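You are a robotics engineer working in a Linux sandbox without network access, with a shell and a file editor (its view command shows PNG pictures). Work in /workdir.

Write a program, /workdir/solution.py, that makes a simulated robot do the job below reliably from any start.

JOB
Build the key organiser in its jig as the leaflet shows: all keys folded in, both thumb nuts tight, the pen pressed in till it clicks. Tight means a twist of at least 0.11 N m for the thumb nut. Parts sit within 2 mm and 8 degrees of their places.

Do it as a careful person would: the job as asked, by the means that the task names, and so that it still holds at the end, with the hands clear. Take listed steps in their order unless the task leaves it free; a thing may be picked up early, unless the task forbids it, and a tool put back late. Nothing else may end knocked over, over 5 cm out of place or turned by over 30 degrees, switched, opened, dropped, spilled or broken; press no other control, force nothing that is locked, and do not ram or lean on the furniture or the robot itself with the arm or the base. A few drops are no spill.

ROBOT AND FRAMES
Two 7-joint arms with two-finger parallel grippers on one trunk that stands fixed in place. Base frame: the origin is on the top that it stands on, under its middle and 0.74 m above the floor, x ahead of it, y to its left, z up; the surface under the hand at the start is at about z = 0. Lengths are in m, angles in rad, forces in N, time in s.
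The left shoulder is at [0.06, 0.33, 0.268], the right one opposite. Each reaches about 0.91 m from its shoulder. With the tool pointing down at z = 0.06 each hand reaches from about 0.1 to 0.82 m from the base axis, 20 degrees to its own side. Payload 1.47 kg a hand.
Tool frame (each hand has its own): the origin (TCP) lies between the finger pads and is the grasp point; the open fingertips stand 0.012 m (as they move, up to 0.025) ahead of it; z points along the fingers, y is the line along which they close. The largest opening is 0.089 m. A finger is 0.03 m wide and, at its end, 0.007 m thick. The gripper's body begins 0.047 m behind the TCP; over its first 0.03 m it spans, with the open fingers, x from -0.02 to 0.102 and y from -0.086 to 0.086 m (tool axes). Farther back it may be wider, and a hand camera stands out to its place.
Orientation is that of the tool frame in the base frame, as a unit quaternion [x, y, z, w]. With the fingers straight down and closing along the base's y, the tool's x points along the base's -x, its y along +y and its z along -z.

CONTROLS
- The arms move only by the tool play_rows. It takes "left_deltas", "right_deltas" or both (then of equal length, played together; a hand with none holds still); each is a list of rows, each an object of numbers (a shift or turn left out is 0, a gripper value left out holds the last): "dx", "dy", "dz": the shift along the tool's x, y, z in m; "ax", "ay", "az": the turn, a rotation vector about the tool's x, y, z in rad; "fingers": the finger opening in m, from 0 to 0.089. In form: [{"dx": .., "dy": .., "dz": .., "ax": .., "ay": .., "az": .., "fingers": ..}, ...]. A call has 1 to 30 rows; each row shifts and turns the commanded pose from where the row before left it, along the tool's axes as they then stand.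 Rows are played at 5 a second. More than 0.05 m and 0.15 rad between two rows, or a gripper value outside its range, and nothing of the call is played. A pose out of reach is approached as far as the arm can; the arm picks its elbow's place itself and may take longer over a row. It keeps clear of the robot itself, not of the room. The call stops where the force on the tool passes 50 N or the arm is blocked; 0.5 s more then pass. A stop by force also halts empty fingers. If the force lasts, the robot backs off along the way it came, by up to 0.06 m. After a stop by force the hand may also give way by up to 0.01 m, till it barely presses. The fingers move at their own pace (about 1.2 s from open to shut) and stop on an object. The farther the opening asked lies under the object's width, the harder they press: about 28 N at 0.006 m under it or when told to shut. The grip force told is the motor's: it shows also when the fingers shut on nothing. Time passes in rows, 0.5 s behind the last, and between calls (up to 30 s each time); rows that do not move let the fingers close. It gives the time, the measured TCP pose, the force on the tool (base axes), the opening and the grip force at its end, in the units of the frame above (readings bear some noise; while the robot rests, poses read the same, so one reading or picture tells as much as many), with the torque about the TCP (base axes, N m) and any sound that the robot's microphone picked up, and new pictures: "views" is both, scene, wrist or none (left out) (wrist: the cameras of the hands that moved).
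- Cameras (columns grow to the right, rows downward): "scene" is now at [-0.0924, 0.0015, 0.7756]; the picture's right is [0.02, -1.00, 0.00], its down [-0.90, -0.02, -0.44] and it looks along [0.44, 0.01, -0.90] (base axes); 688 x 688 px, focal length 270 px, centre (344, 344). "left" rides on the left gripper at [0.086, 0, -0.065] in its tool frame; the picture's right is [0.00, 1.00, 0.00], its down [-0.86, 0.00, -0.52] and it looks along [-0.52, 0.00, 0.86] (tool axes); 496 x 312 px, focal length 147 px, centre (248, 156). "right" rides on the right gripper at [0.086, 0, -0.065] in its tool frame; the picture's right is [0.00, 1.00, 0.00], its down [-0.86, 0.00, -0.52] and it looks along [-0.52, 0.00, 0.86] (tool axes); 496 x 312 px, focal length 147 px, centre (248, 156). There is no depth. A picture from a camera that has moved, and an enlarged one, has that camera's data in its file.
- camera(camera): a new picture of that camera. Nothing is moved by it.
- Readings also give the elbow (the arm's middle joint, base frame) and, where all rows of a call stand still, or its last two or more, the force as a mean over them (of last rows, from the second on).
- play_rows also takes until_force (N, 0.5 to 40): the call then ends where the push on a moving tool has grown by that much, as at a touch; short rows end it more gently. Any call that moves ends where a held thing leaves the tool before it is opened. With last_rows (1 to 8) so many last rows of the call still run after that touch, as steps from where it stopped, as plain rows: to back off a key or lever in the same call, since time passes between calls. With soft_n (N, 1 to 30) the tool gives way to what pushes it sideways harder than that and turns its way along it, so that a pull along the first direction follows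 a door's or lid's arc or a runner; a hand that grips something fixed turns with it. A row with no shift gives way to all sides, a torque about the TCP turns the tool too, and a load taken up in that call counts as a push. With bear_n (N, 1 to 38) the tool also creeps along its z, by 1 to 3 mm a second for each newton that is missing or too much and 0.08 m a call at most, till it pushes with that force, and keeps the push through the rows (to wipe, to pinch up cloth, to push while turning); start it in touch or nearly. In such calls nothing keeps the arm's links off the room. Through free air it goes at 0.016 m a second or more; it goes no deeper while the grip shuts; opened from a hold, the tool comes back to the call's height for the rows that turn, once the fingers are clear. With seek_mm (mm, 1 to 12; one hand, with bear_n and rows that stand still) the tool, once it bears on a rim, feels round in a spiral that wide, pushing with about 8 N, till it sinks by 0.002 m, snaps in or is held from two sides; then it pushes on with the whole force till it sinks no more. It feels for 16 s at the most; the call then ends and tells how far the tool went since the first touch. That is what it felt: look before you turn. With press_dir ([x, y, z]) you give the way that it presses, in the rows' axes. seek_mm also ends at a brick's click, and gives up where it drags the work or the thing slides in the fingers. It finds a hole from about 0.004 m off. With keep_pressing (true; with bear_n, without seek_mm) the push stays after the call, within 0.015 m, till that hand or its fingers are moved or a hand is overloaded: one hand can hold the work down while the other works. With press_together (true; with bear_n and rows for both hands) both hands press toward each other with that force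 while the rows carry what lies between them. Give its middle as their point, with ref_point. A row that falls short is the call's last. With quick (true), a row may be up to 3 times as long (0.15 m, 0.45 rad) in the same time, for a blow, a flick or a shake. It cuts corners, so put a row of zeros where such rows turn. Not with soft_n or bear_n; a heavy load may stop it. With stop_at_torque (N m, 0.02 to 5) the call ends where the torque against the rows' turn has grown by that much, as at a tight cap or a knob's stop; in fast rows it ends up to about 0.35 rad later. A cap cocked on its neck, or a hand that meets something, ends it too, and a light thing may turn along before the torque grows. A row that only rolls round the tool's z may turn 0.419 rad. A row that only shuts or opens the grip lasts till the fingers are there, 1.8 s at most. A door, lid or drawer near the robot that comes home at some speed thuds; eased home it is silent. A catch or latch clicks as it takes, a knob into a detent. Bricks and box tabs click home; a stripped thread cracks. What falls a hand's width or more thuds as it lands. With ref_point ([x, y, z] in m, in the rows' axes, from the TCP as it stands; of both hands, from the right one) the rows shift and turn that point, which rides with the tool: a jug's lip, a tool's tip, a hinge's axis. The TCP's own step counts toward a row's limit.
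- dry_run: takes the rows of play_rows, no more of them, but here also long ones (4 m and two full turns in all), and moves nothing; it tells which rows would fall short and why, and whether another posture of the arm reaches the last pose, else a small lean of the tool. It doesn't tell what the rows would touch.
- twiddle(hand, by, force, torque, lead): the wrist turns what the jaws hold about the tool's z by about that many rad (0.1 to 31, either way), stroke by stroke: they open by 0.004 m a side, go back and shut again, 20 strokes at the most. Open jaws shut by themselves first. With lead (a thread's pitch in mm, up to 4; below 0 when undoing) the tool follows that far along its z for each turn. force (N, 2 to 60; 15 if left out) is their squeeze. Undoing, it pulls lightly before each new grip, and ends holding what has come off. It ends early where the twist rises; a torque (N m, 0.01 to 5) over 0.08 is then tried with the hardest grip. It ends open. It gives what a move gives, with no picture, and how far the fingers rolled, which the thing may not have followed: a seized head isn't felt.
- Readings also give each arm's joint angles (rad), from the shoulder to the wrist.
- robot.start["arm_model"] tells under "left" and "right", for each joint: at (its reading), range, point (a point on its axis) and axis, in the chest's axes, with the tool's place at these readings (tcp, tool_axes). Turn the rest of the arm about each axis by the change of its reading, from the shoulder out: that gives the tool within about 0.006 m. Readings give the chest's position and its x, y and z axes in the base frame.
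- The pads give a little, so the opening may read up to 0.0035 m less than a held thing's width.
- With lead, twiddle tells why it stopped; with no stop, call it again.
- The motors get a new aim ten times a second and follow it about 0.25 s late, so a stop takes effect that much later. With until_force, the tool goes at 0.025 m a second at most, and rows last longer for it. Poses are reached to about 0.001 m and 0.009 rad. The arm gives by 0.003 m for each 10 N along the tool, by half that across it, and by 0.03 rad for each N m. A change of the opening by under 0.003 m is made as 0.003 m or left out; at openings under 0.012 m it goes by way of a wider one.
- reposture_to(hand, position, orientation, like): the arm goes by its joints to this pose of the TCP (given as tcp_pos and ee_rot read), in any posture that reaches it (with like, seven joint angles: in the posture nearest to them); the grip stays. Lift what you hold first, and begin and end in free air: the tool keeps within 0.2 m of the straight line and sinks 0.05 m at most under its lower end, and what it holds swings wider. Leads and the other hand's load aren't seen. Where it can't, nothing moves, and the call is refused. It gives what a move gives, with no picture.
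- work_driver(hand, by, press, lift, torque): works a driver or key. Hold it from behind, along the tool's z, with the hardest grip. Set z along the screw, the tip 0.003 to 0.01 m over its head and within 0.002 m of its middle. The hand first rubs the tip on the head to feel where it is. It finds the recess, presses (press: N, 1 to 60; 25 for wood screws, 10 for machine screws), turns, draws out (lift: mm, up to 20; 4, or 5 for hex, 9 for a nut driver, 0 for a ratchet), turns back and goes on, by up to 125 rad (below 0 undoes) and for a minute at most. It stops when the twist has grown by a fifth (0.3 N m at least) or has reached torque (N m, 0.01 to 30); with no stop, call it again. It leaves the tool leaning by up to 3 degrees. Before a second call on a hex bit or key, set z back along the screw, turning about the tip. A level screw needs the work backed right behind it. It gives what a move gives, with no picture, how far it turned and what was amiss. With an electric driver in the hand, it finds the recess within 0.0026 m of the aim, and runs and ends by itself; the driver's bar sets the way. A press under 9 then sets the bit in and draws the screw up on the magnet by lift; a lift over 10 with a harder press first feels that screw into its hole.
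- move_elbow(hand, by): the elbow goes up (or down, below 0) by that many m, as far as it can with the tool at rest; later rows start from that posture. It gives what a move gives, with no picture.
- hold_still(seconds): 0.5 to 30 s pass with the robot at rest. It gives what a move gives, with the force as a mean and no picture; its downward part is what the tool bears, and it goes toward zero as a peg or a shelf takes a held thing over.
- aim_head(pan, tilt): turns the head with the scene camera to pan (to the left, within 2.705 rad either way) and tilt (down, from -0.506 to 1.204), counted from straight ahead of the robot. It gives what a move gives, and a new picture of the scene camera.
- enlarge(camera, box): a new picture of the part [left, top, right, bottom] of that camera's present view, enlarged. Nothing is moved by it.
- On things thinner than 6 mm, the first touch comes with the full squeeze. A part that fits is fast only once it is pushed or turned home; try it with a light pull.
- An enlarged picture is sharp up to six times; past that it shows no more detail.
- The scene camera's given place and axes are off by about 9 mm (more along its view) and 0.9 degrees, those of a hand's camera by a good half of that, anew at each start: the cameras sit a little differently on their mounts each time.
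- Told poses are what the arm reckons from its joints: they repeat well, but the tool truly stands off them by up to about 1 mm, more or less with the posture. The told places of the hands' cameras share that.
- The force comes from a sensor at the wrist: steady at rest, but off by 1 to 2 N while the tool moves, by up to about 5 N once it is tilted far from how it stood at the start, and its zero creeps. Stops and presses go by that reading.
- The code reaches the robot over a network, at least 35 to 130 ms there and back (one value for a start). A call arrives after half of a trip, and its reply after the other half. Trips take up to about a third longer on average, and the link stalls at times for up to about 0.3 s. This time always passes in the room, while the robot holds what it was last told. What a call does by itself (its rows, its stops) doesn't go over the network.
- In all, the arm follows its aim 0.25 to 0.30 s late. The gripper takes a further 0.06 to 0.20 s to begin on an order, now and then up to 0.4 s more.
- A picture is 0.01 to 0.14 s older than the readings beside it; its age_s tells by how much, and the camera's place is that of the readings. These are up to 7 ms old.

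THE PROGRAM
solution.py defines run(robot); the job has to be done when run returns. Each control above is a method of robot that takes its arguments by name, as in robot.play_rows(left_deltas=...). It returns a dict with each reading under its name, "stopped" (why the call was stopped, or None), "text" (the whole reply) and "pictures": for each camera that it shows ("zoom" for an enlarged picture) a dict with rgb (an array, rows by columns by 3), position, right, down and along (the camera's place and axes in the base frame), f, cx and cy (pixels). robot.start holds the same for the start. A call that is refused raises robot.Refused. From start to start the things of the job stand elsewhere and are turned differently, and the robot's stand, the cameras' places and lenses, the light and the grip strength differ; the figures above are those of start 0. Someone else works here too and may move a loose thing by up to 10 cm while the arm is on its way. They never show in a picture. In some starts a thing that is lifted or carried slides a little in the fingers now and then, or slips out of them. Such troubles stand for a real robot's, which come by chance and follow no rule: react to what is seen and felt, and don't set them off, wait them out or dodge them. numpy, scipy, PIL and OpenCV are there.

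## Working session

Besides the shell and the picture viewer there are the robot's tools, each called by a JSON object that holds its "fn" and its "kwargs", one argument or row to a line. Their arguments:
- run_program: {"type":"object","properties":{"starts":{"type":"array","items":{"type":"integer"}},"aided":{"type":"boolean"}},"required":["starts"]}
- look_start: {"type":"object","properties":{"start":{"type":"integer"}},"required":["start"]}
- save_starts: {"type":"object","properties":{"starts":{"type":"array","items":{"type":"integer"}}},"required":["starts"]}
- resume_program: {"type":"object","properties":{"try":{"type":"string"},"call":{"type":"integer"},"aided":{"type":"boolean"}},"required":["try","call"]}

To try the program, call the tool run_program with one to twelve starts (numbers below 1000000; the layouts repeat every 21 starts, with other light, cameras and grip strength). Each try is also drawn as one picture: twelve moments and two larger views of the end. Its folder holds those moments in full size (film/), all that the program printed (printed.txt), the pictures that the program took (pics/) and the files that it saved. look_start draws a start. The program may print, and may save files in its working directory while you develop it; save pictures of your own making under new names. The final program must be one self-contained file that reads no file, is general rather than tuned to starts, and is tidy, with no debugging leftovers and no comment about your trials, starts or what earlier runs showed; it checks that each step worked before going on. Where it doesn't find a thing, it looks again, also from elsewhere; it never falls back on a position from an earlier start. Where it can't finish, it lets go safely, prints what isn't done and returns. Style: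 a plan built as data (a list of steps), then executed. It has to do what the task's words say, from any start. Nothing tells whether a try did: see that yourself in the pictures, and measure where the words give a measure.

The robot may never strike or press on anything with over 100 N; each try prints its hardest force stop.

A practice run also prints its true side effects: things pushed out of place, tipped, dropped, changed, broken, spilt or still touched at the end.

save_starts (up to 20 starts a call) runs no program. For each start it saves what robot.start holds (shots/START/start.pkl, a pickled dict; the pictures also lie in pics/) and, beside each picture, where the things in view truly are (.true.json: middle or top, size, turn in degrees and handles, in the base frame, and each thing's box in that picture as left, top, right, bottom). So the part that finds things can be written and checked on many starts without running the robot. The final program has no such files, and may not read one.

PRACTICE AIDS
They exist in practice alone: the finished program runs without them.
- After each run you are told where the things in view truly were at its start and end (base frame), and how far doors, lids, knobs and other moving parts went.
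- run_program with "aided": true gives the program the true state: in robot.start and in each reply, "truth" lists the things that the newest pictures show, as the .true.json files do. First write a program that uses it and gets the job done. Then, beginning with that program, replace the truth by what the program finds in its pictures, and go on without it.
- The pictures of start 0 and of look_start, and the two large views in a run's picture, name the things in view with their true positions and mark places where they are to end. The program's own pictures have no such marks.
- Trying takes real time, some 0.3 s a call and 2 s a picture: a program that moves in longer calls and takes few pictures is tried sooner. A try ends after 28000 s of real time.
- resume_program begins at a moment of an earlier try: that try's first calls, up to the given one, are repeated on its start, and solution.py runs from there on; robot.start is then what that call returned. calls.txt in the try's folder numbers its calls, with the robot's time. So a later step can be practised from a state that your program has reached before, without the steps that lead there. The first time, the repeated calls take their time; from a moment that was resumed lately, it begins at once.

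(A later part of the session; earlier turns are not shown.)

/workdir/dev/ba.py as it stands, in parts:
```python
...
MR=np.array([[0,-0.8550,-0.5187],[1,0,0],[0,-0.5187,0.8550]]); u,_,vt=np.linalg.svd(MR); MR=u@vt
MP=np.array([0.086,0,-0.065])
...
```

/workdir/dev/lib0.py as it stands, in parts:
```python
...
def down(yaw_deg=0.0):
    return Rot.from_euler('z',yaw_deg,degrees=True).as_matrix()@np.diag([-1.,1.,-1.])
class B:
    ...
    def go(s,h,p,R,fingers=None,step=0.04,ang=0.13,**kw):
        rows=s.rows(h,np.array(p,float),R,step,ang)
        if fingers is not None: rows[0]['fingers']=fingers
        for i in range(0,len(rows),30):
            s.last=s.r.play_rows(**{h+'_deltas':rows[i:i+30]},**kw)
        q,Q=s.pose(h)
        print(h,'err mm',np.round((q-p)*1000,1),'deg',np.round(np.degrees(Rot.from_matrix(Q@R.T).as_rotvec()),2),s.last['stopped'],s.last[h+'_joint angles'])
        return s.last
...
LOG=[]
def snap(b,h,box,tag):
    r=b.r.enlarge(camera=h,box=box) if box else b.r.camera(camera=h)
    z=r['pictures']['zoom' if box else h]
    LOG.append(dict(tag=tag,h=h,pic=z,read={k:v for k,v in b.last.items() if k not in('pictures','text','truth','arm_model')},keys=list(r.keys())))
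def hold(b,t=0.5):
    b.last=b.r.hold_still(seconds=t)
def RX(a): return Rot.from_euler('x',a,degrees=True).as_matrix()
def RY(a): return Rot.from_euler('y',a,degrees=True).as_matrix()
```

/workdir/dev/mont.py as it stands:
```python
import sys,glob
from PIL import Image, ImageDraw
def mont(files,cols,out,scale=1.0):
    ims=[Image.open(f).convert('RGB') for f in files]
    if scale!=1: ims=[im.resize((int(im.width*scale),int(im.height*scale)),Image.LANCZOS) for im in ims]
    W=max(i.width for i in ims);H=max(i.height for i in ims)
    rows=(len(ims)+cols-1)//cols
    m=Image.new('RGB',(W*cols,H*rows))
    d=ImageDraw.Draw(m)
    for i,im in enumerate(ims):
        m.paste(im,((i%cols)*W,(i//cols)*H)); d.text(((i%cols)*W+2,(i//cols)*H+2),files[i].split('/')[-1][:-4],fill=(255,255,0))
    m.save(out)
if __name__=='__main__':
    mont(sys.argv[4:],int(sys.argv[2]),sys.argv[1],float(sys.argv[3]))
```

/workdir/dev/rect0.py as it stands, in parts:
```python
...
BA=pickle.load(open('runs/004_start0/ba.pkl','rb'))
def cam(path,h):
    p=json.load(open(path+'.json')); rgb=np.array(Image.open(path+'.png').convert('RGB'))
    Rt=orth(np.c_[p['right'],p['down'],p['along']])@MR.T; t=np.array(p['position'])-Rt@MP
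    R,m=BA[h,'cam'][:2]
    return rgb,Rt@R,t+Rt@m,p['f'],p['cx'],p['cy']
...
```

View /workdir/pics/m.png

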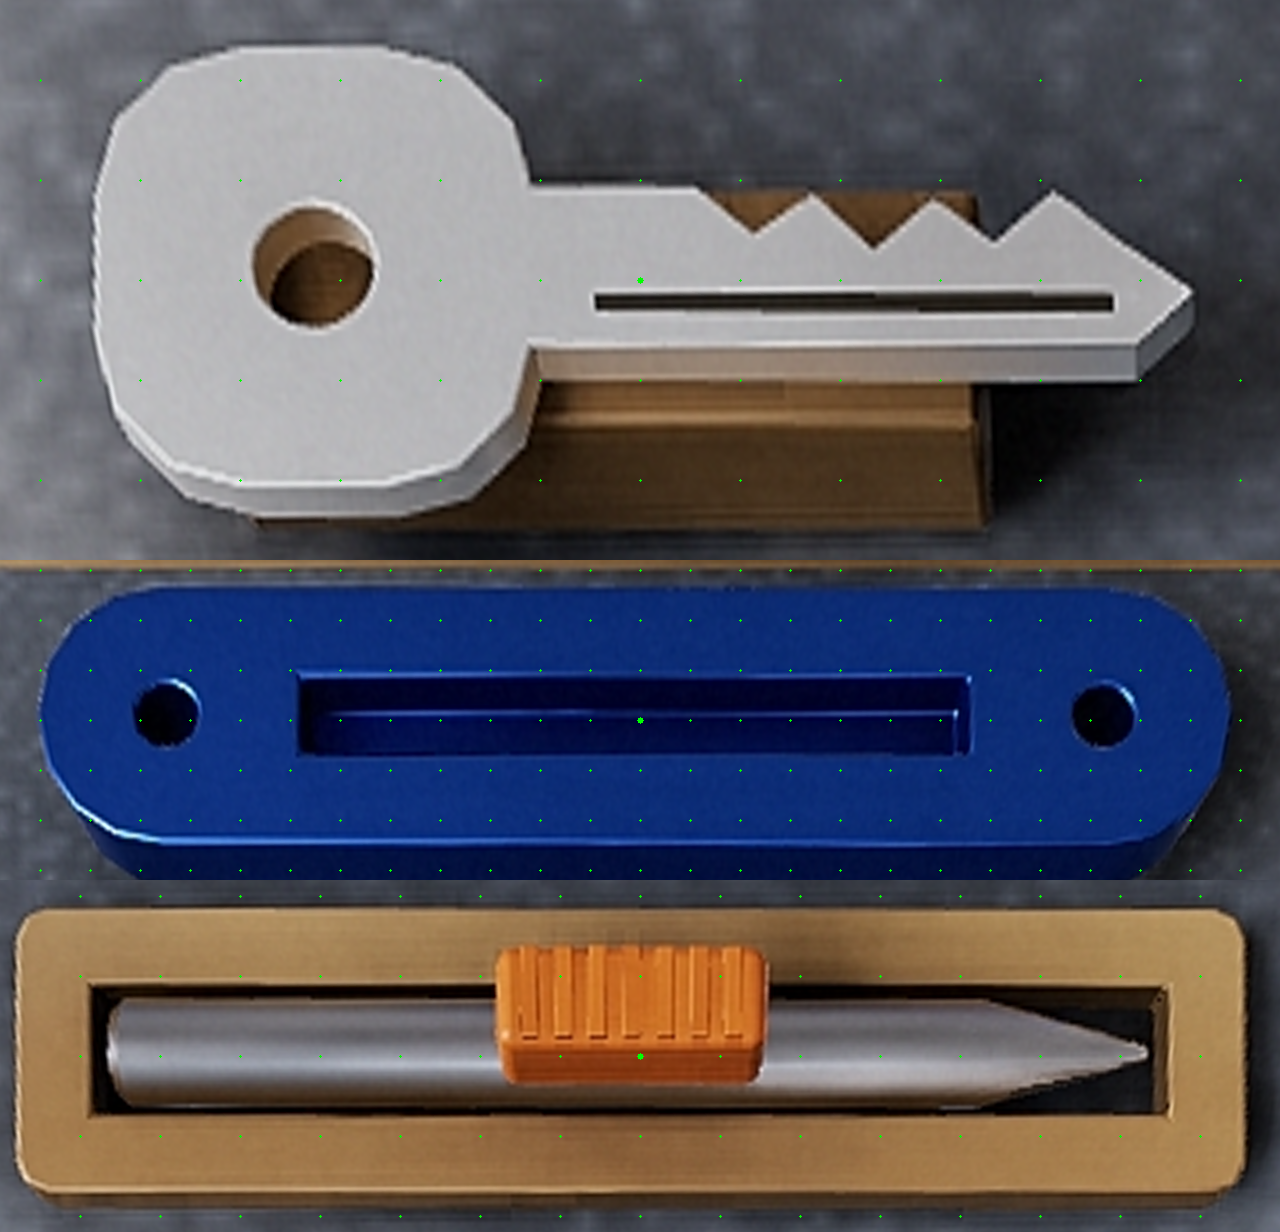

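```bash
mkdir -p /workdir/src; cd /workdir; cat > src/a_geom.py <<'E'
import math
from collections import namedtuple

import cv2
import numpy as np
from scipy.spatial import ConvexHull
from scipy.spatial.transform import Rotation

MM = 0.001
DEG = math.pi / 180
X, Y, Z = np.eye(3)


# ---------------------------------------------------------------- poses

def turn(axis, angle):
    return Rotation.from_rotvec(np.asarray(axis, float) * angle).as_matrix()


def rotvec(matrix):
    return Rotation.from_matrix(matrix).as_rotvec()


def unit(vector):
    vector = np.asarray(vector, float)
    return vector / np.maximum(np.linalg.norm(vector, axis=-1, keepdims=True), 1e-12)


def pose(position=(0, 0, 0), rotation=None):
    """A 4 x 4 rigid transform."""
    result = np.eye(4)
    result[:3, 3] = position
    if rotation is not None:
        result[:3, :3] = rotation
    return result


def inverse(frame):
    return pose(-frame[:3, :3].T @ frame[:3, 3], frame[:3, :3].T)


def apply(frame, points):
    return np.asarray(points, float) @ frame[:3, :3].T + frame[:3, 3]


def shifted(frame, by):
    """The frame moved along the base's axes."""
    return pose(frame[:3, 3] + by, frame[:3, :3])


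def spun(axis, angle):
    return pose(rotation=turn(axis, angle))


def yaw_of(frame):
    return math.atan2(frame[1, 0], frame[0, 0])


def tilt_of(frame):
    return math.acos(np.clip(frame[2, 2], -1, 1))


def apart(a, b):
    """Distance and angle between two frames."""
    return np.linalg.norm(a[:3, 3] - b[:3, 3]), np.linalg.norm(rotvec(a[:3, :3].T @ b[:3, :3]))


def level(position, yaw):
    return pose(position, turn(Z, yaw))


FINGERS_DOWN = spun(Y, math.pi)


# ---------------------------------------------------------------- shapes (given in mm)

def circle(radius, x=0.0, sides=24):
    angles = np.arange(sides) * 2 * math.pi / sides
    return np.c_[x + radius * np.cos(angles), radius * np.sin(angles)]


def oblong(length, width, radius=0.0, x=0.0, y=0.0, steps=4):
    """A rectangle, its corners rounded by radius."""
    corners = []
    for quarter, (sx, sy) in enumerate(((1, 1), (-1, 1), (-1, -1), (1, -1))):
        for angle in np.linspace(0, math.pi / 2, steps + 1 if radius else 1) + quarter * math.pi / 2:
            corners.append((x + sx * (length / 2 - radius) + radius * math.cos(angle),
                            y + sy * (width / 2 - radius) + radius * math.sin(angle)))
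    corners = np.array(corners)
    return corners[np.linalg.norm(corners - np.roll(corners, 1, 0), axis=1) > 1e-6]


def hull_planes(points):
    return np.unique(ConvexHull(points).equations.round(7), axis=0)


class Shape:
    """Convex solids for sight lines and clearances, and points on the edges that a picture shows."""

    def __init__(self, spacing=2.0):
        self.spacing = spacing * MM
        self.solids, self.corners, self.wells = [], [], []
        self.edges = np.zeros((0, 16))

    def solid(self, points):
        points = np.asarray(points, float) * MM
        self.solids.append(hull_planes(points))
        self.corners.append(points)
        return self

    def block(self, outline, low, high):
        """An upright solid whose edges are not looked for."""
        return self.solid([(x, y, z) for x, y in outline for z in (low, high)])

    def prism(self, outline, low, high, paint=1):
        return self.loft([np.c_[outline, np.full(len(outline), z)] for z in (low, high)], paint)

    def loft(self, rings, paint=1):
        """A solid through rings of points that run anticlockwise about the way from the first to the last."""
        self.solid(np.vstack(rings))
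        self._trace(np.array(rings) * MM, paint, -1)
        return self

    def well(self, outline, low, high, through=True):
        """A hole or a pocket in the solid that was added last."""
        rings = np.array([np.c_[outline, np.full(len(outline), z)] for z in (low, high)]) * MM
        self.wells.append((hull_planes(rings.reshape(-1, 3)), low * MM, high * MM, through))
        self._trace(rings, 0, len(self.wells) - 1)
        return self

    def _trace(self, rings, paint, well):
        along = np.roll(rings, -1, 1) - rings
        walls = unit(np.cross(along[:-1], rings[1:] - rings[:-1])) * (-1 if well >= 0 else 1)
        cap = np.tile(unit(np.cross(rings[0], along[0]).sum(0)), (1, rings.shape[1], 1))
        faces = np.concatenate([-cap, walls, cap])
        for k, ring in enumerate(rings):
            lengths = np.linalg.norm(along[k], axis=1)
            marks = np.r_[0, np.cumsum(lengths)]
            count = max(int(marks[-1] / self.spacing), 16 if marks[-1] > 10 * MM else 4)
            for at in (np.arange(count) + 0.37) * marks[-1] / count:
                i = np.searchsorted(marks, at) - 1
                self._edge(ring[i] + along[k, i] * (at - marks[i]) / lengths[i], along[k, i],
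                           faces[k, i], faces[k + 1, i], paint, well)
        for k in range(len(rings) - 1 if well < 0 else 0):
            for i, rise in enumerate(rings[k + 1] - rings[k]):
                count = int(np.linalg.norm(rise) / self.spacing)
                for share in (np.arange(count) + 0.5) / max(count, 1):
                    self._edge(rings[k, i] + rise * share, rise, walls[k, i - 1], walls[k, i], paint, well)

    def _edge(self, point, tangent, face_a, face_b, paint, well):
        sharp = face_a @ face_b < 0.5
        row = np.r_[point, unit(tangent), face_a, face_b, sharp, paint, len(self.solids) - 1, well]
        self.edges = np.vstack([self.edges, row])

    @property
    def points(self):
        return np.vstack(self.corners)

    def distance(self, points):
        """A lower bound of the points' distances from the shape; below zero inside it."""
        return np.min([(points @ planes[:, :3].T + planes[:, 3]).max(-1) for planes in self.solids], axis=0)

    def hides(self, points, eye, owners=None):
        """Which of the points lie behind the shape as seen from eye, all in the shape's own frame."""
        hidden = np.zeros(len(points), bool)
        for index, planes in enumerate(self.solids):
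            start = points @ planes[:, :3].T + planes[:, 3] + 0.1 * MM
            rate = planes[:, :3] @ eye + planes[:, 3] - start
            crossing = -start / np.where(np.abs(rate) < 1e-12, 1e-12, rate)
            behind = np.where(rate < 0, crossing, 0).max(1).clip(0) < np.where(rate >= 0, crossing, 1).min(1)
            hidden |= behind if owners is None else behind & (owners != index)
        return hidden

    def outline(self, eye):
        """Indices of the edge points that face eye, and which of them lie on the silhouette."""
        points, sight = self.edges[:, :3], eye - self.edges[:, :3]
        front_a = (self.edges[:, 6:9] * sight).sum(1) > 0
        front_b = (self.edges[:, 9:12] * sight).sum(1) > 0
        rim = front_a != front_b
        seen = rim | (front_a & (self.edges[:, 12] > 0))
        for index, (planes, low, high, through) in enumerate(self.wells):
            mine = np.flatnonzero(self.edges[:, 15] == index)
            mouth = high if eye[2] > high else low
            deep = np.abs(points[mine, 2] - mouth) > 1e-6
            leave = points[mine] + sight[mine] * ((mouth - points[mine, 2]) / sight[mine, 2])[:, None]
            clear = (leave @ planes[:, :3].T + planes[:, 3]).max(1) < 1e-6
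            seen[mine] = (~deep | clear) & (eye[2] > high or (through and eye[2] < low))
            rim[mine] = False
        seen = np.flatnonzero(seen)
        if len(self.solids) > 1:
            seen = seen[~self.hides(points[seen], eye, self.edges[seen, 14])]
        return seen, rim[seen]
E
cat > src/c_fit.py <<'E'


# ---------------------------------------------------------------- pictures and model fitting

class View:
    """A picture, the pose of its camera (x right, y down, z along) and what stands in front of it."""

    def __init__(self, rgb, camera, focal, centre, screens=()):
        self.rgb, self.camera, self.focal = rgb, camera, focal
        self.centre = np.asarray(centre, float) - 0.5
        self.screens = list(screens)
        self.size = np.array(rgb.shape[1::-1])
        self.layers = {}

    def project(self, points):
        local = (np.asarray(points) - self.camera[:3, 3]) @ self.camera[:3, :3]
        depth = np.maximum(local[..., 2:], 1e-3)
        return self.centre + self.focal * local[..., :2] / depth, depth[..., 0]

    def on_level(self, pixels, height):
        """Where the sight lines of the pixels meet a level plane."""
        flat = (np.asarray(pixels, float) - self.centre) / self.focal
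        rays = np.concatenate([flat, np.ones_like(flat[..., :1])], -1) @ self.camera[:3, :3].T
        return self.camera[:3, 3] + rays * (height - self.camera[2, 3]) / np.minimum(rays[..., 2:], -1e-3)

    def shows(self, points, others=(), border=3):
        """Which points lie in the picture and behind nothing known."""
        pixels = self.project(points)[0]
        seen = ((pixels > border) & (pixels < self.size - 1 - border)).all(1)
        for shape, frame in self.screens + list(others):
            back = inverse(frame)
            seen[seen] = ~shape.hides(apply(back, points[seen]), apply(back, self.camera[:3, 3]))
        return seen

    def layer(self, name):
        if name not in self.layers:
            if name == "tone":
                self.layers[name] = cv2.GaussianBlur(self.rgb.astype(np.float32), (0, 0), 0.6)
            else:
                self.layers[name] = PAINTS[name](self).astype(np.float32)
        return self.layers[name]

    def sample(self, name, pixels):
        grid = pixels.reshape(-1, pixels.shape[-2], 2).astype(np.float32)
        values = cv2.remap(self.layer(name), grid, None, cv2.INTER_LINEAR, borderMode=cv2.BORDER_REPLICATE)
        return values.reshape(pixels.shape[:-1] + values.shape[2:])


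Trace = namedtuple("Trace", "index rim points pixels normals slopes scale")


def trace(shape, frame, view, others=()):
    """The shape's visible edge points in a view, their outward normals there, and how they follow the pose."""
    eye = view.camera[:3, 3]
    index, rim = shape.outline(apply(inverse(frame), eye))
    points = apply(frame, shape.edges[index, :3])
    keep = view.shows(points, others)
    index, rim, points = index[keep], rim[keep], points[keep]
    edges = shape.edges[index]
    pixels, depth = view.project(points)
    across = unit(np.cross(edges[:, 3:6] @ frame[:3, :3].T, points - eye))
    outward = (edges[:, 6:9] + edges[:, 9:12]) @ frame[:3, :3].T
    across *= np.where((across * outward).sum(1) < 0, -1, 1)[:, None]
    flat = across @ view.camera[:3, :2]
    scale = view.focal / depth / np.linalg.norm(flat, axis=1)
    slopes = np.c_[across, np.cross(points - frame[:3, 3], across)] * scale[:, None]
    return Trace(index, rim, points, pixels, unit(flat), slopes, view.focal / depth)


def contrasts(view, found, reach, paint=None):
    """Edge strength along each normal, every half pixel out to reach, in the picture or in a paint's map."""
    steps = np.arange(-2 * reach - 1, 2 * reach + 2) * 0.5
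    line = found.pixels[:, None] + steps[:, None] * found.normals[:, None]
    side = found.normals[:, None, ::-1] * (1, -1)
    profile = sum(view.sample(paint or "tone", line + side * k) for k in (-1.2, 0, 1.2)) / 3
    change = profile[:, 2:] - profile[:, :-2]
    if paint:
        return steps[1:-1], np.maximum(-change, 0) * 100
    light = (profile[:, 2:] + profile[:, :-2]).mean(2) / 2
    grey = change.mean(2, keepdims=True)
    strength = np.sqrt(grey[..., 0] ** 2 + 3 * ((change - grey) ** 2).mean(2))
    return steps[1:-1], strength * 12 / np.sqrt(light + 25)


def peaks(steps, strength, most=4):
    """The offsets and strengths of each row's strongest local maxima."""
    before, here, after = strength[:, :-2], strength[:, 1:-1], strength[:, 2:]
    height = np.where((here > before) & (here >= after), here, 0)
    offset = steps[1:-1] + 0.25 * ((after - before) / np.maximum(2 * here - before - after, 1e-6)).clip(-1, 1)
    best = np.argsort(-height, axis=1)[:, :most]
    return np.take_along_axis(offset, best, 1), np.take_along_axis(height, best, 1)


def nudged(frame, step):
    return pose(frame[:3, 3] + step[:3], turn(step[3:], 1.0) @ frame[:3, :3])


FREE = np.array([30 * MM] * 3 + [30 * DEG] * 3)
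FLAT = np.array([30 * MM] * 2 + [0.5 * MM] + [0.15 * DEG] * 2 + [30 * DEG])


def refine(shape, frame, views, widths=(3.0, 1.5, 0.8, 0.6), others=(), paint=None, prior=None, slack=FREE):
    """Pulls a shape's pose onto the edges in the views; widths are the rounds' catch ranges in pixels."""
    prior = frame if prior is None else prior
    for width in widths:
        slopes, offsets, weights = [], [], []
        for view in views:
            found = trace(shape, frame, view, others)
            if paint:
                keep = found.rim & (shape.edges[found.index, 13] == 1)
                found = Trace(*(column[keep] for column in found))
            if len(found.index) >= 4:
                offset, height = peaks(*contrasts(view, found, math.ceil(2.5 * width) + 1, paint))
                slopes.append(found.slopes)
                offsets.append(offset)
                weights.append(height ** 2 / (height ** 2 + 8 ** 2) * np.sqrt(height / 20))
        if not slopes:
            break
        slopes, offsets, weights = np.vstack(slopes), np.vstack(offsets), np.vstack(weights)
        drift = np.r_[frame[:3, 3] - prior[:3, 3], rotvec(frame[:3, :3] @ prior[:3, :3].T)]
        step = np.zeros(6)
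        for _ in range(6):
            miss = offsets - (slopes @ step)[:, None]
            belief = weights * np.exp(-0.5 * (miss / width) ** 2)
            belief /= (belief.sum(1, keepdims=True) + 0.15) * (2 * width) ** 2
            step = np.linalg.solve(slopes.T @ (slopes * belief.sum(1)[:, None]) + np.diag(slack ** -2.0),
                                   slopes.T @ (belief * offsets).sum(1) - drift / slack ** 2)
        frame = nudged(frame, step)
    return frame


def support(shape, frame, views, others=()):
    """How well the views' edges bear a pose out, from 0 to 1, and on how many edge points that rests."""
    marks = []
    for view in views:
        found = trace(shape, frame, view, others)
        if len(found.index) >= 4:
            offset, height = peaks(*contrasts(view, found, 3))
            marks.append((height ** 2 / (height ** 2 + 6 ** 2) * np.exp(-0.5 * (offset / 0.7) ** 2)).max(1))
    marks = np.concatenate(marks) if marks else np.zeros(0)
    return marks.sum() / (len(marks) + 5), len(marks)
E
cat > dev/meas.py <<'E'
import sys,pickle,json
for f in ('a_geom','c_fit'): exec(open(f'/workdir/src/{f}.py').read())
sys.path.insert(0,'/workdir/dev')
from PIL import Image
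from ba import MR,MP,orth
from rect0 import cam,BA
np.set_printoptions(precision=2,suppress=True,linewidth=200)
L=pickle.load(open('/workdir/runs/004_start0/log.pkl','rb'))
def views(h):
    V=[l for l in L if l['h']==h and l['tag']=='ba']
    return [View(l['pic']['rgb'],pose(c[1],c[0]),l['pic']['f'],(l['pic']['cx'],l['pic']['cy'])) for l,c in zip(V,BA[h,'cam'][2])]
def zview(n,h):
    rgb,R,o,f,cx,cy=cam(f'/workdir/runs/003_start0/pics/{n:03d}_zoom',h); return View(rgb,pose(o,R),f,(cx,cy))
def draw(view,items,k=2):
    im=cv2.resize(view.rgb,None,fx=k,fy=k,interpolation=cv2.INTER_CUBIC)
    for sh,fr in items:
        t=trace(sh,fr,view)
        for p,r in zip(t.pixels,t.rim): cv2.circle(im,tuple(((p+0.5)*k*16-8).astype(int)),16,(0,255,0) if r else (255,255,0),-1,cv2.LINE_AA,4)
    return im
def fitshape(make,x0,frame,V,widths=(3,2,1.2,0.8,0.6,0.6),slack=FREE,loose=1.0):
    x=np.array(x0,float); start=frame
    frame=refine(make(*x),frame,V,(6,4,3,2),slack=slack)
    for w in widths:
        sh=make(*x); alts=[]
        for i in range(len(x)):
            y=x.copy();y[i]+=0.001; s2=make(*y)
            alts.append((s2.edges[:,:3]-sh.edges[:,:3])/0.001 if len(s2.edges)==len(sh.edges) else sh.edges[:,:3]*0)
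        S,O,W=[],[],[]
        for v in V:
            t=trace(sh,frame,v)
            if len(t.index)<4: continue
            o,h=peaks(*contrasts(v,t,math.ceil(2.5*w)+1))
            S.append(np.c_[t.slopes,np.array([((a[t.index]@frame[:3,:3].T)*t.slopes[:,:3]).sum(1) for a in alts]).T]);O.append(o);W.append(h**2/(h**2+64)*np.sqrt(h/20))
        S,O,W=map(np.vstack,(S,O,W)); step=np.zeros(S.shape[1])
        for _ in range(8):
            b=W*np.exp(-0.5*((O-(S@step)[:,None])/w)**2); b/=(b.sum(1,keepdims=True)+0.15)*(2*w)**2
            step=np.linalg.solve(S.T@(S*b.sum(1)[:,None])+np.diag(np.r_[slack,np.ones(len(x))*loose]**-2.),S.T@(b*O).sum(1))
        frame=nudged(frame,step[:6]); x+=step[6:]
    print(make.__name__,dict(zip(make.__code__.co_varnames,x.round(2).tolist())),'pos',frame[:3,3]*1000,'yaw',round(yaw_of(frame)/DEG,1),'tilt',round(tilt_of(frame)/DEG,1),np.round(support(make(*x),frame,V),2))
    return make(*x),frame
E
cat > dev/m1.py <<'E'
exec(open('/workdir/dev/meas.py').read())
VL=views('left');VR=views('right')
def liner(l,w,t,s,r): return Shape().prism(oblong(l,w,w/2,steps=6),0,t).well(circle(r,s),0,t).well(circle(r,-s),0,t)
def ring(R,t,r): return Shape().prism(circle(R),0,t).well(circle(r),0,t)
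def pens(l,w,t,s,r,sl,sw,sd): return Shape().prism(oblong(l,w,w/2,steps=6),0,t).well(circle(r,s),0,t).well(circle(r,-s),0,t).well(oblong(sl,sw),t-sd,t,False)
def posts(l,w,t,s,r,h,c,rt):
    sh=Shape().prism(oblong(l,w,w/2,steps=6),0,t)
    for x in(s,-s): sh.loft([np.c_[circle(a,x),np.full(24,z)] for a,z in((r,t),(r,h-c),(rt,h))],2)
    return sh
def jig(l,w,t,r,pl,pw,pd): return Shape().prism(oblong(l,w,r),0,t).well(oblong(pl,pw),t-pd,t,False)
def nut(R,t,r): return Shape().prism(circle(R),-t/2,t/2).well(circle(r),-t/2,t/2)
a=fitshape(liner,[120,26,2,47,3.2],level([.33,.33,.0165],-90*DEG),VL)
b=fitshape(ring,[9,3,3.2],level([.28,.282,.0165],0),VL)
b2=fitshape(ring,[9,3,3.2],level([.235,.282,.0165],0),VL)
c=fitshape(pens,[120,26,8,47,3.2,67,8,5],level([.38,-.21,.0165],-90*DEG),VR)
best=None
for ax in range(0,360,45):
    R=turn([math.cos(ax*DEG),math.sin(ax*DEG),0],18*DEG)@turn(Z,-81*DEG)
    sh=posts(120,26,6,47,2.5,32,3,1)
    fr=refine(sh,pose(np.array([.359,.305,.0305])-R[:,2]*.016,R),VL,(8,6,4,3,2,1)); s=support(sh,fr,VL)[0]
    if best is None or s>best[0]: best=(s,fr)
d=fitshape(posts,[120,26,6,47,2.5,32,3,1],best[1],VL+[zview(18,'left')])
e=fitshape(jig,[160,72,18,5,122,28,5],level([.259,.101,.0005],-45*DEG),VL+[zview(25,'left')],slack=FLAT)
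best=None
for ax in range(0,360,45):
    R=turn([math.cos(ax*DEG),math.sin(ax*DEG),0],21*DEG)
    sh=nut(10,12,2.7); V=VR+[zview(12,'right')]
    fr=refine(sh,pose([.197,-.19,.0085],R),V,(6,4,3,2,1)); s=support(sh,fr,V)[0]
    if best is None or s>best[0]: best=(s,fr)
n=fitshape(nut,[10,12,2.7],best[1],V)
Image.fromarray(np.vstack([np.hstack([draw(zview(18,'left'),[a,d]),draw(zview(25,'left'),[e])]),np.hstack([draw(zview(12,'right'),[n]),draw(zview(22,'left'),[a,b,b2])])])).save('/workdir/pics/m.png')
E
export OMP_NUM_THREADS=1; time python3 dev/m1.py
```

```text
liner {'l': 120.41, 'w': 26.38, 't': 0.04, 's': 46.96, 'r': 2.37} pos [330.41 330.81  18.41] yaw -89.5 tilt 1.4 [   0.84 2866.  ]
ring {'R': 9.43, 't': 0.21, 'r': 2.75} pos [281.06 282.59  18.67] yaw -20.7 tilt 3.6 [  0.9 653. ]
ring {'R': 9.31, 't': 2.04, 'r': 2.79} pos [236.14 282.46  16.91] yaw -12.9 tilt 2.2 [  0.82 269.  ]
pens {'l': 119.33, 'w': 25.82, 't': 7.0, 's': 46.87, 'r': 2.76, 'sl': 66.93, 'sw': 7.47, 'sd': 0.02} pos [ 380.46 -209.43   17.72] yaw -90.0 tilt 0.4 [   0.9 4158. ]
posts {'l': 119.4, 'w': 25.34, 't': 5.51, 's': 48.2, 'r': 1.22, 'h': 31.89, 'c': 1.11, 'rt': 0.28} pos [355.68 305.12  15.52] yaw -81.0 tilt 15.6 [   0.78 3189.  ]
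jig {'l': 161.27, 'w': 72.54, 't': 15.16, 'r': 6.15, 'pl': 122.13, 'pw': 27.36, 'pd': 5.61} pos [260.62 100.38   2.02] yaw -45.2 tilt 0.1 [  0.85 682.  ]
nut {'R': 9.91, 't': 8.71, 'r': 2.84} pos [ 196.89 -189.52    9.83] yaw -12.0 tilt 21.9 [  0.8 196. ]
real	0m12.137s
user	0m11.688s
sys	0m0.254s
```

View /workdir/pics/m.png

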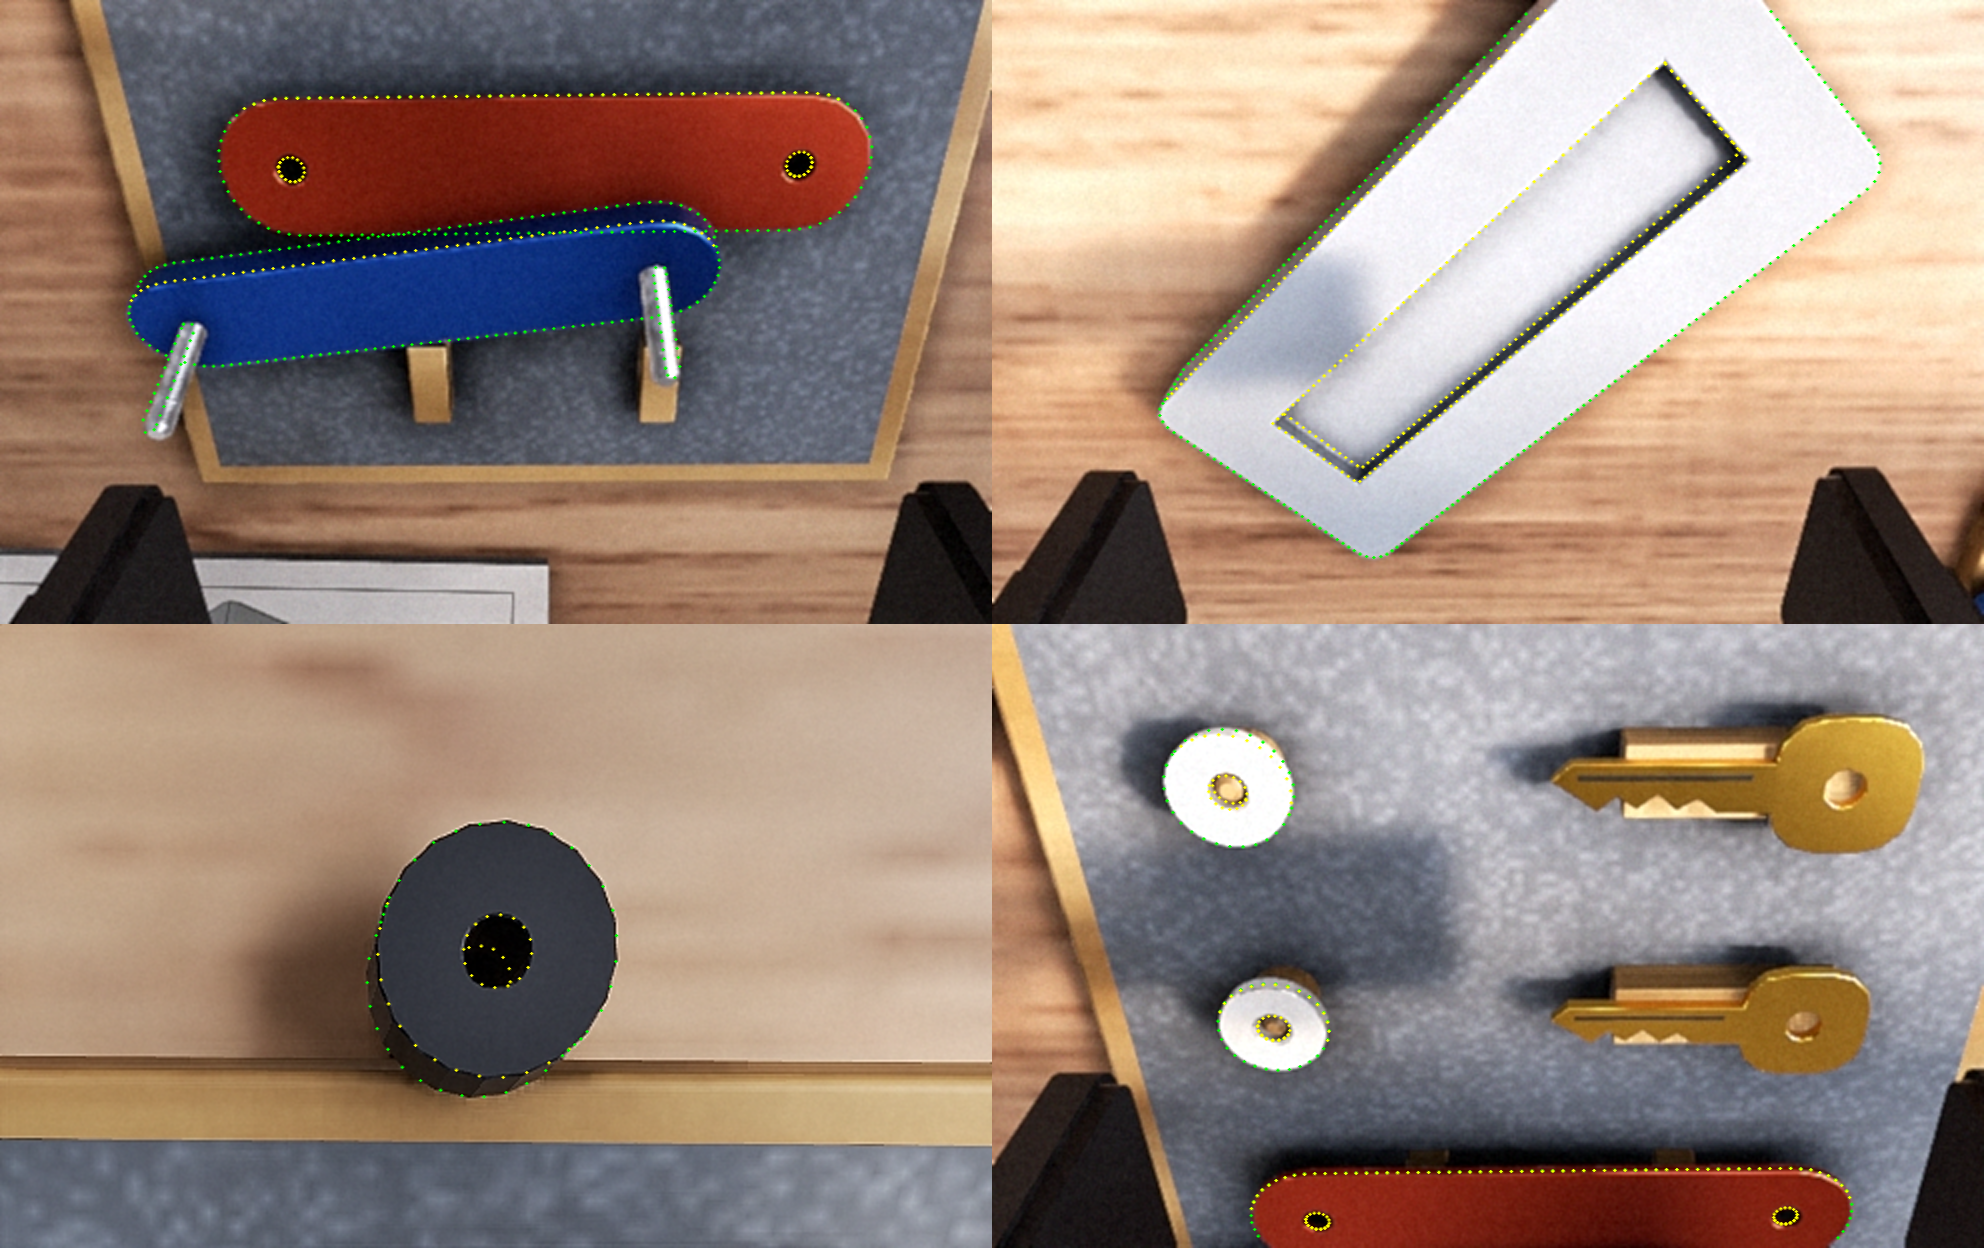

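```bash
cd /workdir; cat >> dev/lib0.py <<'E'
def aim(b,h,P,half,tag):
    p,R=b.pose(h)
    MR=np.array([[0,-0.8550,-0.5187],[1,0,0],[0,-0.5187,0.8550]])
    q=(np.array(P)-p-R@[0.088,0,-0.069])@(R@MR)
    u,v=248+147.1*q[:2]/q[2]; hw=max(42,half*147.1/q[2]); hh=hw*312/496
    u=np.clip(u,hw,496-hw);v=np.clip(v,hh,312-hh)
    snap(b,h,[int(u-hw),int(v-hh),int(u+hw),int(v+hh)],tag)
E
cat dev/lib0.py > solution.py; cat >> solution.py <<'E'
def run(robot):
    b=B(robot)
    b.go('left',[0.3,0.55,0.33],down(0))
    h='right'
    b.go(h,[0.36,0.3,0.3],down(0))
    b.go(h,[0.35,0.31,0.09],down(0));hold(b)
    aim(b,h,[0.359,0.305,0.03],0.075,'post');aim(b,h,[0.366,0.258,0.03],0.03,'post');aim(b,h,[0.352,0.35,0.04],0.03,'post')
    aim(b,h,[0.28,0.282,0.018],0.03,'ring');aim(b,h,[0.28,0.358,0.018],0.03,'key')
    b.go(h,[0.30,0.31,0.08],RY(-15)@down(0));hold(b)
    aim(b,h,[0.359,0.305,0.03],0.075,'post');aim(b,h,[0.366,0.258,0.03],0.03,'post');aim(b,h,[0.352,0.35,0.04],0.03,'post')
    b.go(h,[0.23,0.31,0.06],RY(-20)@down(0));hold(b)
    aim(b,h,[0.28,0.282,0.018],0.03,'ring');aim(b,h,[0.28,0.358,0.018],0.03,'key');aim(b,h,[0.33,0.33,0.018],0.07,'liner')
    b.go(h,[0.27,0.1,0.10],down(0));hold(b)
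    aim(b,h,[0.259,0.101,0.018],0.1,'jig')
    b.go(h,[0.26,0.1,0.06],down(45));hold(b)
    aim(b,h,[0.259,0.101,0.018],0.09,'jig');aim(b,h,[0.259+0.04,0.101-0.04,0.018],0.04,'jig')
    b.go(h,[0.26,0.1,0.06],down(-45));hold(b)
    aim(b,h,[0.259,0.101,0.018],0.09,'jig');aim(b,h,[0.259-0.04,0.101+0.04,0.018],0.04,'jig')
    # fine motion
    p0=np.array([0.28,0.1,0.06])
    b.go(h,p0,down(0))
    for k in range(3):
        hold(b);print('hold',b.last[h+'_tcp_pos'])
    for k in range(3):
        b.last=robot.play_rows(right_deltas=[{}]);print('zero',b.last[h+'_tcp_pos'],b.last['time_s'])
    for d in [0.0002]*6+[-0.0005]*4+[0.002,-0.002,0.005,-0.005]:
        b.last=robot.play_rows(right_deltas=[{'dy':d}]);print('dy',d,b.last[h+'_tcp_pos'])
    for d in [0.002]*4+[-0.002]*4:
        b.last=robot.play_rows(right_deltas=[{'dz':d}]*2);print('dz',d,b.last[h+'_tcp_pos'])
    b.go(h,[0.35,-0.1,0.3],down(0))
    for pan,tilt in((1.2,0.6),(-1.2,0.6),(0,0.3)): robot.aim_head(pan=pan,tilt=tilt)
    robot.aim_head(pan=0,tilt=0.9)
    # the left gripper seen by the right camera
    b.go('left',[0.33,0.15,0.27],down(0),fingers=0.026)
    b.go(h,[0.33,0.04,0.27],RX(50)@down(90));hold(b)
    aim(b,h,[0.33,0.15,0.28],0.11,'grip')
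    b.go('left',[0.33,0.17,0.27],down(90));hold(b)
    aim(b,h,[0.33,0.17,0.28],0.11,'grip')
    pickle.dump(LOG,open('log.pkl','wb'))
E
```

```text
(no output)
```

{"fn": "run_program", "kwargs": {
  "starts": [0]
}}

```text
start 0: the program ran to its end; ended at 75 s after 71 calls; force stops 0; side effects: none; picture: runs/005_start0/film.png
truly, at the start (base frame, m): key jig middle [0.259, 0.101, 0.009], turned -45.0 degrees; post scale middle [0.359, 0.305, 0.03], turned -81.0 degrees; brass door key middle [0.28, 0.358, 0.017], turned -90.0 degrees; brass door key middle [0.235, 0.358, 0.017], turned -90.0 degrees; steel door key middle [0.28, -0.182, 0.017], turned -90.0 degrees; steel door key middle [0.235, -0.182, 0.017], turned -90.0 degrees; liner plate middle [0.33, 0.33, 0.017], turned -90.0 degrees; spacer ring middle [0.28, 0.282, 0.018], turned -90.0 degrees; spacer ring middle [0.235, 0.282, 0.018], turned -90.0 degrees; pen scale middle [0.38, -0.21, 0.02], turned -90.0 degrees; thumb nut middle [0.197, -0.19, 0.008], turned -164.0 degrees; thumb nut middle [0.199, -0.272, 0.01], turned 180.0 degrees; mini pen middle [0.33, -0.209, 0.015], turned -90.0 degrees; key organiser leaflet middle [0.535, 0.118, 0.133], turned -92.0 degrees; key organiser parts board middle [0.31, 0.33, 0.009], turned -90.0 degrees; key organiser parts board middle [0.31, -0.21, 0.008], turned -90.0 degrees
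truly, at the end (base frame, m): key jig middle [0.259, 0.101, 0.009], turned -45.0 degrees; post scale middle [0.359, 0.305, 0.03], turned -81.0 degrees; brass door key middle [0.28, 0.358, 0.017], turned -90.0 degrees; brass door key middle [0.235, 0.358, 0.017], turned -90.0 degrees; steel door key middle [0.28, -0.182, 0.017], turned -90.0 degrees; steel door key middle [0.235, -0.182, 0.017], turned -90.0 degrees; liner plate middle [0.33, 0.33, 0.017], turned -90.0 degrees; spacer ring middle [0.28, 0.282, 0.018], turned -90.0 degrees; spacer ring middle [0.235, 0.282, 0.018], turned -90.0 degrees; pen scale middle [0.38, -0.21, 0.02], turned -90.0 degrees; thumb nut middle [0.197, -0.19, 0.008], turned -164.0 degrees; thumb nut middle [0.199, -0.272, 0.01], turned 180.0 degrees; mini pen middle [0.33, -0.209, 0.015], turned -90.0 degrees; key organiser leaflet middle [0.535, 0.118, 0.133], turned -92.0 degrees; key organiser parts board middle [0.31, 0.33, 0.009], turned -90.0 degrees; key organiser parts board middle [0.31, -0.21, 0.008], turned -90.0 degrees
left err mm [-0.2  0.5  0. ] deg [ 0.   -0.11  0.23] None [0.927, -1.276, -0.794, 2.133, -0.846, 1.993, -2.936]
right err mm [ 23.3 -54.8   3.9] deg [ 0.11 -0.11  0.  ] None [0.976, 0.99, 0.476, 0.34, -0.41, 1.843, -2.007]
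right err mm [ 0.4 -0.1  0.1] deg [0.11 0.   0.  ] None [0.929, 1.073, 0.482, 0.866, -0.44, 1.281, -1.834]
right err mm [ 0.5 -0.5 -0.6] deg [-0.13  0.18  0.1 ] None [1.042, 0.89, 0.382, 1.23, -0.628, 1.072, -1.553]
right err mm [31.5  0.3  8.2] deg [-0.13  2.39  0.09] None [1.11, 0.86, 0.361, 1.312, -0.679, 1.04, -1.436]
right err mm [-2.1 -0.1 -0.6] deg [ 0.34 -0.34  0.23] None [0.513, 0.25, 0.623, 2.189, -0.216, 0.756, -1.866]
right err mm [ 0.9 -0.7  0.6] deg [ 0.11  0.04 -0.08] None [0.468, 0.354, 0.67, 2.211, -0.351, 0.677, -2.541]
right err mm [ 0.4 -0.6 -1. ] deg [-0.11  0.04 -0.03] None [0.712, 0.311, 0.424, 2.217, -0.209, 0.653, -1.07]
right err mm [-0.4  0.   0.6] deg [ 0.   -0.23  0.  ] None [0.557, 0.353, 0.548, 2.18, -0.297, 0.677, -1.829]
hold [0.2797, 0.1001, 0.0607]
hold [0.2797, 0.1001, 0.0607]
hold [0.2797, 0.1001, 0.0607]
zero [0.2797, 0.1001, 0.0607] 31.6
zero [0.2797, 0.1001, 0.0607] 32.4
zero [0.2797, 0.1001, 0.0607] 33.1
dy 0.0002 [0.2797, 0.1001, 0.0607]
dy 0.0002 [0.2797, 0.1001, 0.0607]
dy 0.0002 [0.2797, 0.1001, 0.0607]
dy 0.0002 [0.2798, 0.1013, 0.0608]
dy 0.0002 [0.2798, 0.1011, 0.0607]
dy 0.0002 [0.2798, 0.1012, 0.0607]
dy -0.0005 [0.2798, 0.1012, 0.0607]
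dy -0.0005 [0.2797, 0.1, 0.0606]
dy -0.0005 [0.2797, 0.1001, 0.0607]
dy -0.0005 [0.2798, 0.099, 0.0606]
dy 0.002 [0.2799, 0.1016, 0.0611]
dy -0.002 [0.2798, 0.0993, 0.0606]
dy 0.005 [0.2799, 0.1039, 0.0603]
dy -0.005 [0.2798, 0.0989, 0.0601]
dz 0.002 [0.2804, 0.0993, 0.057]
dz 0.002 [0.2801, 0.099, 0.0528]
dz 0.002 [0.2797, 0.0994, 0.0479]
dz 0.002 [0.2799, 0.0991, 0.0448]
dz -0.002 [0.2798, 0.0991, 0.0483]
dz -0.002 [0.28, 0.0991, 0.0527]
dz -0.002 [0.2801, 0.0989, 0.0563]
dz -0.002 [0.2798, 0.099, 0.0605]
right err mm [ 0.7  0.6 -0.2] deg [0.34 0.11 0.23] None [0.321, -0.386, 0.291, 2.199, 0.117, 1.314, -2.583]
left err mm [-1.2  0.1 -0.1] deg [ 0.23 -0.11 -0.11] None [1.379, -0.672, -0.616, 2.391, -0.382, 1.347, -2.18]
right err mm [ 0.2 -1.  -0.1] deg [-0.35 -0.15 -0.07] None [2.255, -1.667, -1.215, 2.512, -1.4, 0.991, -3.063]
left err mm [ 0.5 -0.2 -0.8] deg [-0.08 -0.08  0.  ] None [0.969, -0.606, -0.349, 2.431, -0.204, 1.29, -0.838]
```

```bash
cd /workdir; f=(runs/005_start0/pics/*zoom.png); python3 dev/mont.py pics/m.png 3 1.1 ${f[@]:1:4} ${f[@]:6:5} ${f[@]:13:1} ${f[@]:16:2}; f=(runs/005_start0/pics/*scene.png); python3 dev/mont.py pics/m2.png 3 0.7 ${f[@]:1:3}
```

```text
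(no output)
```

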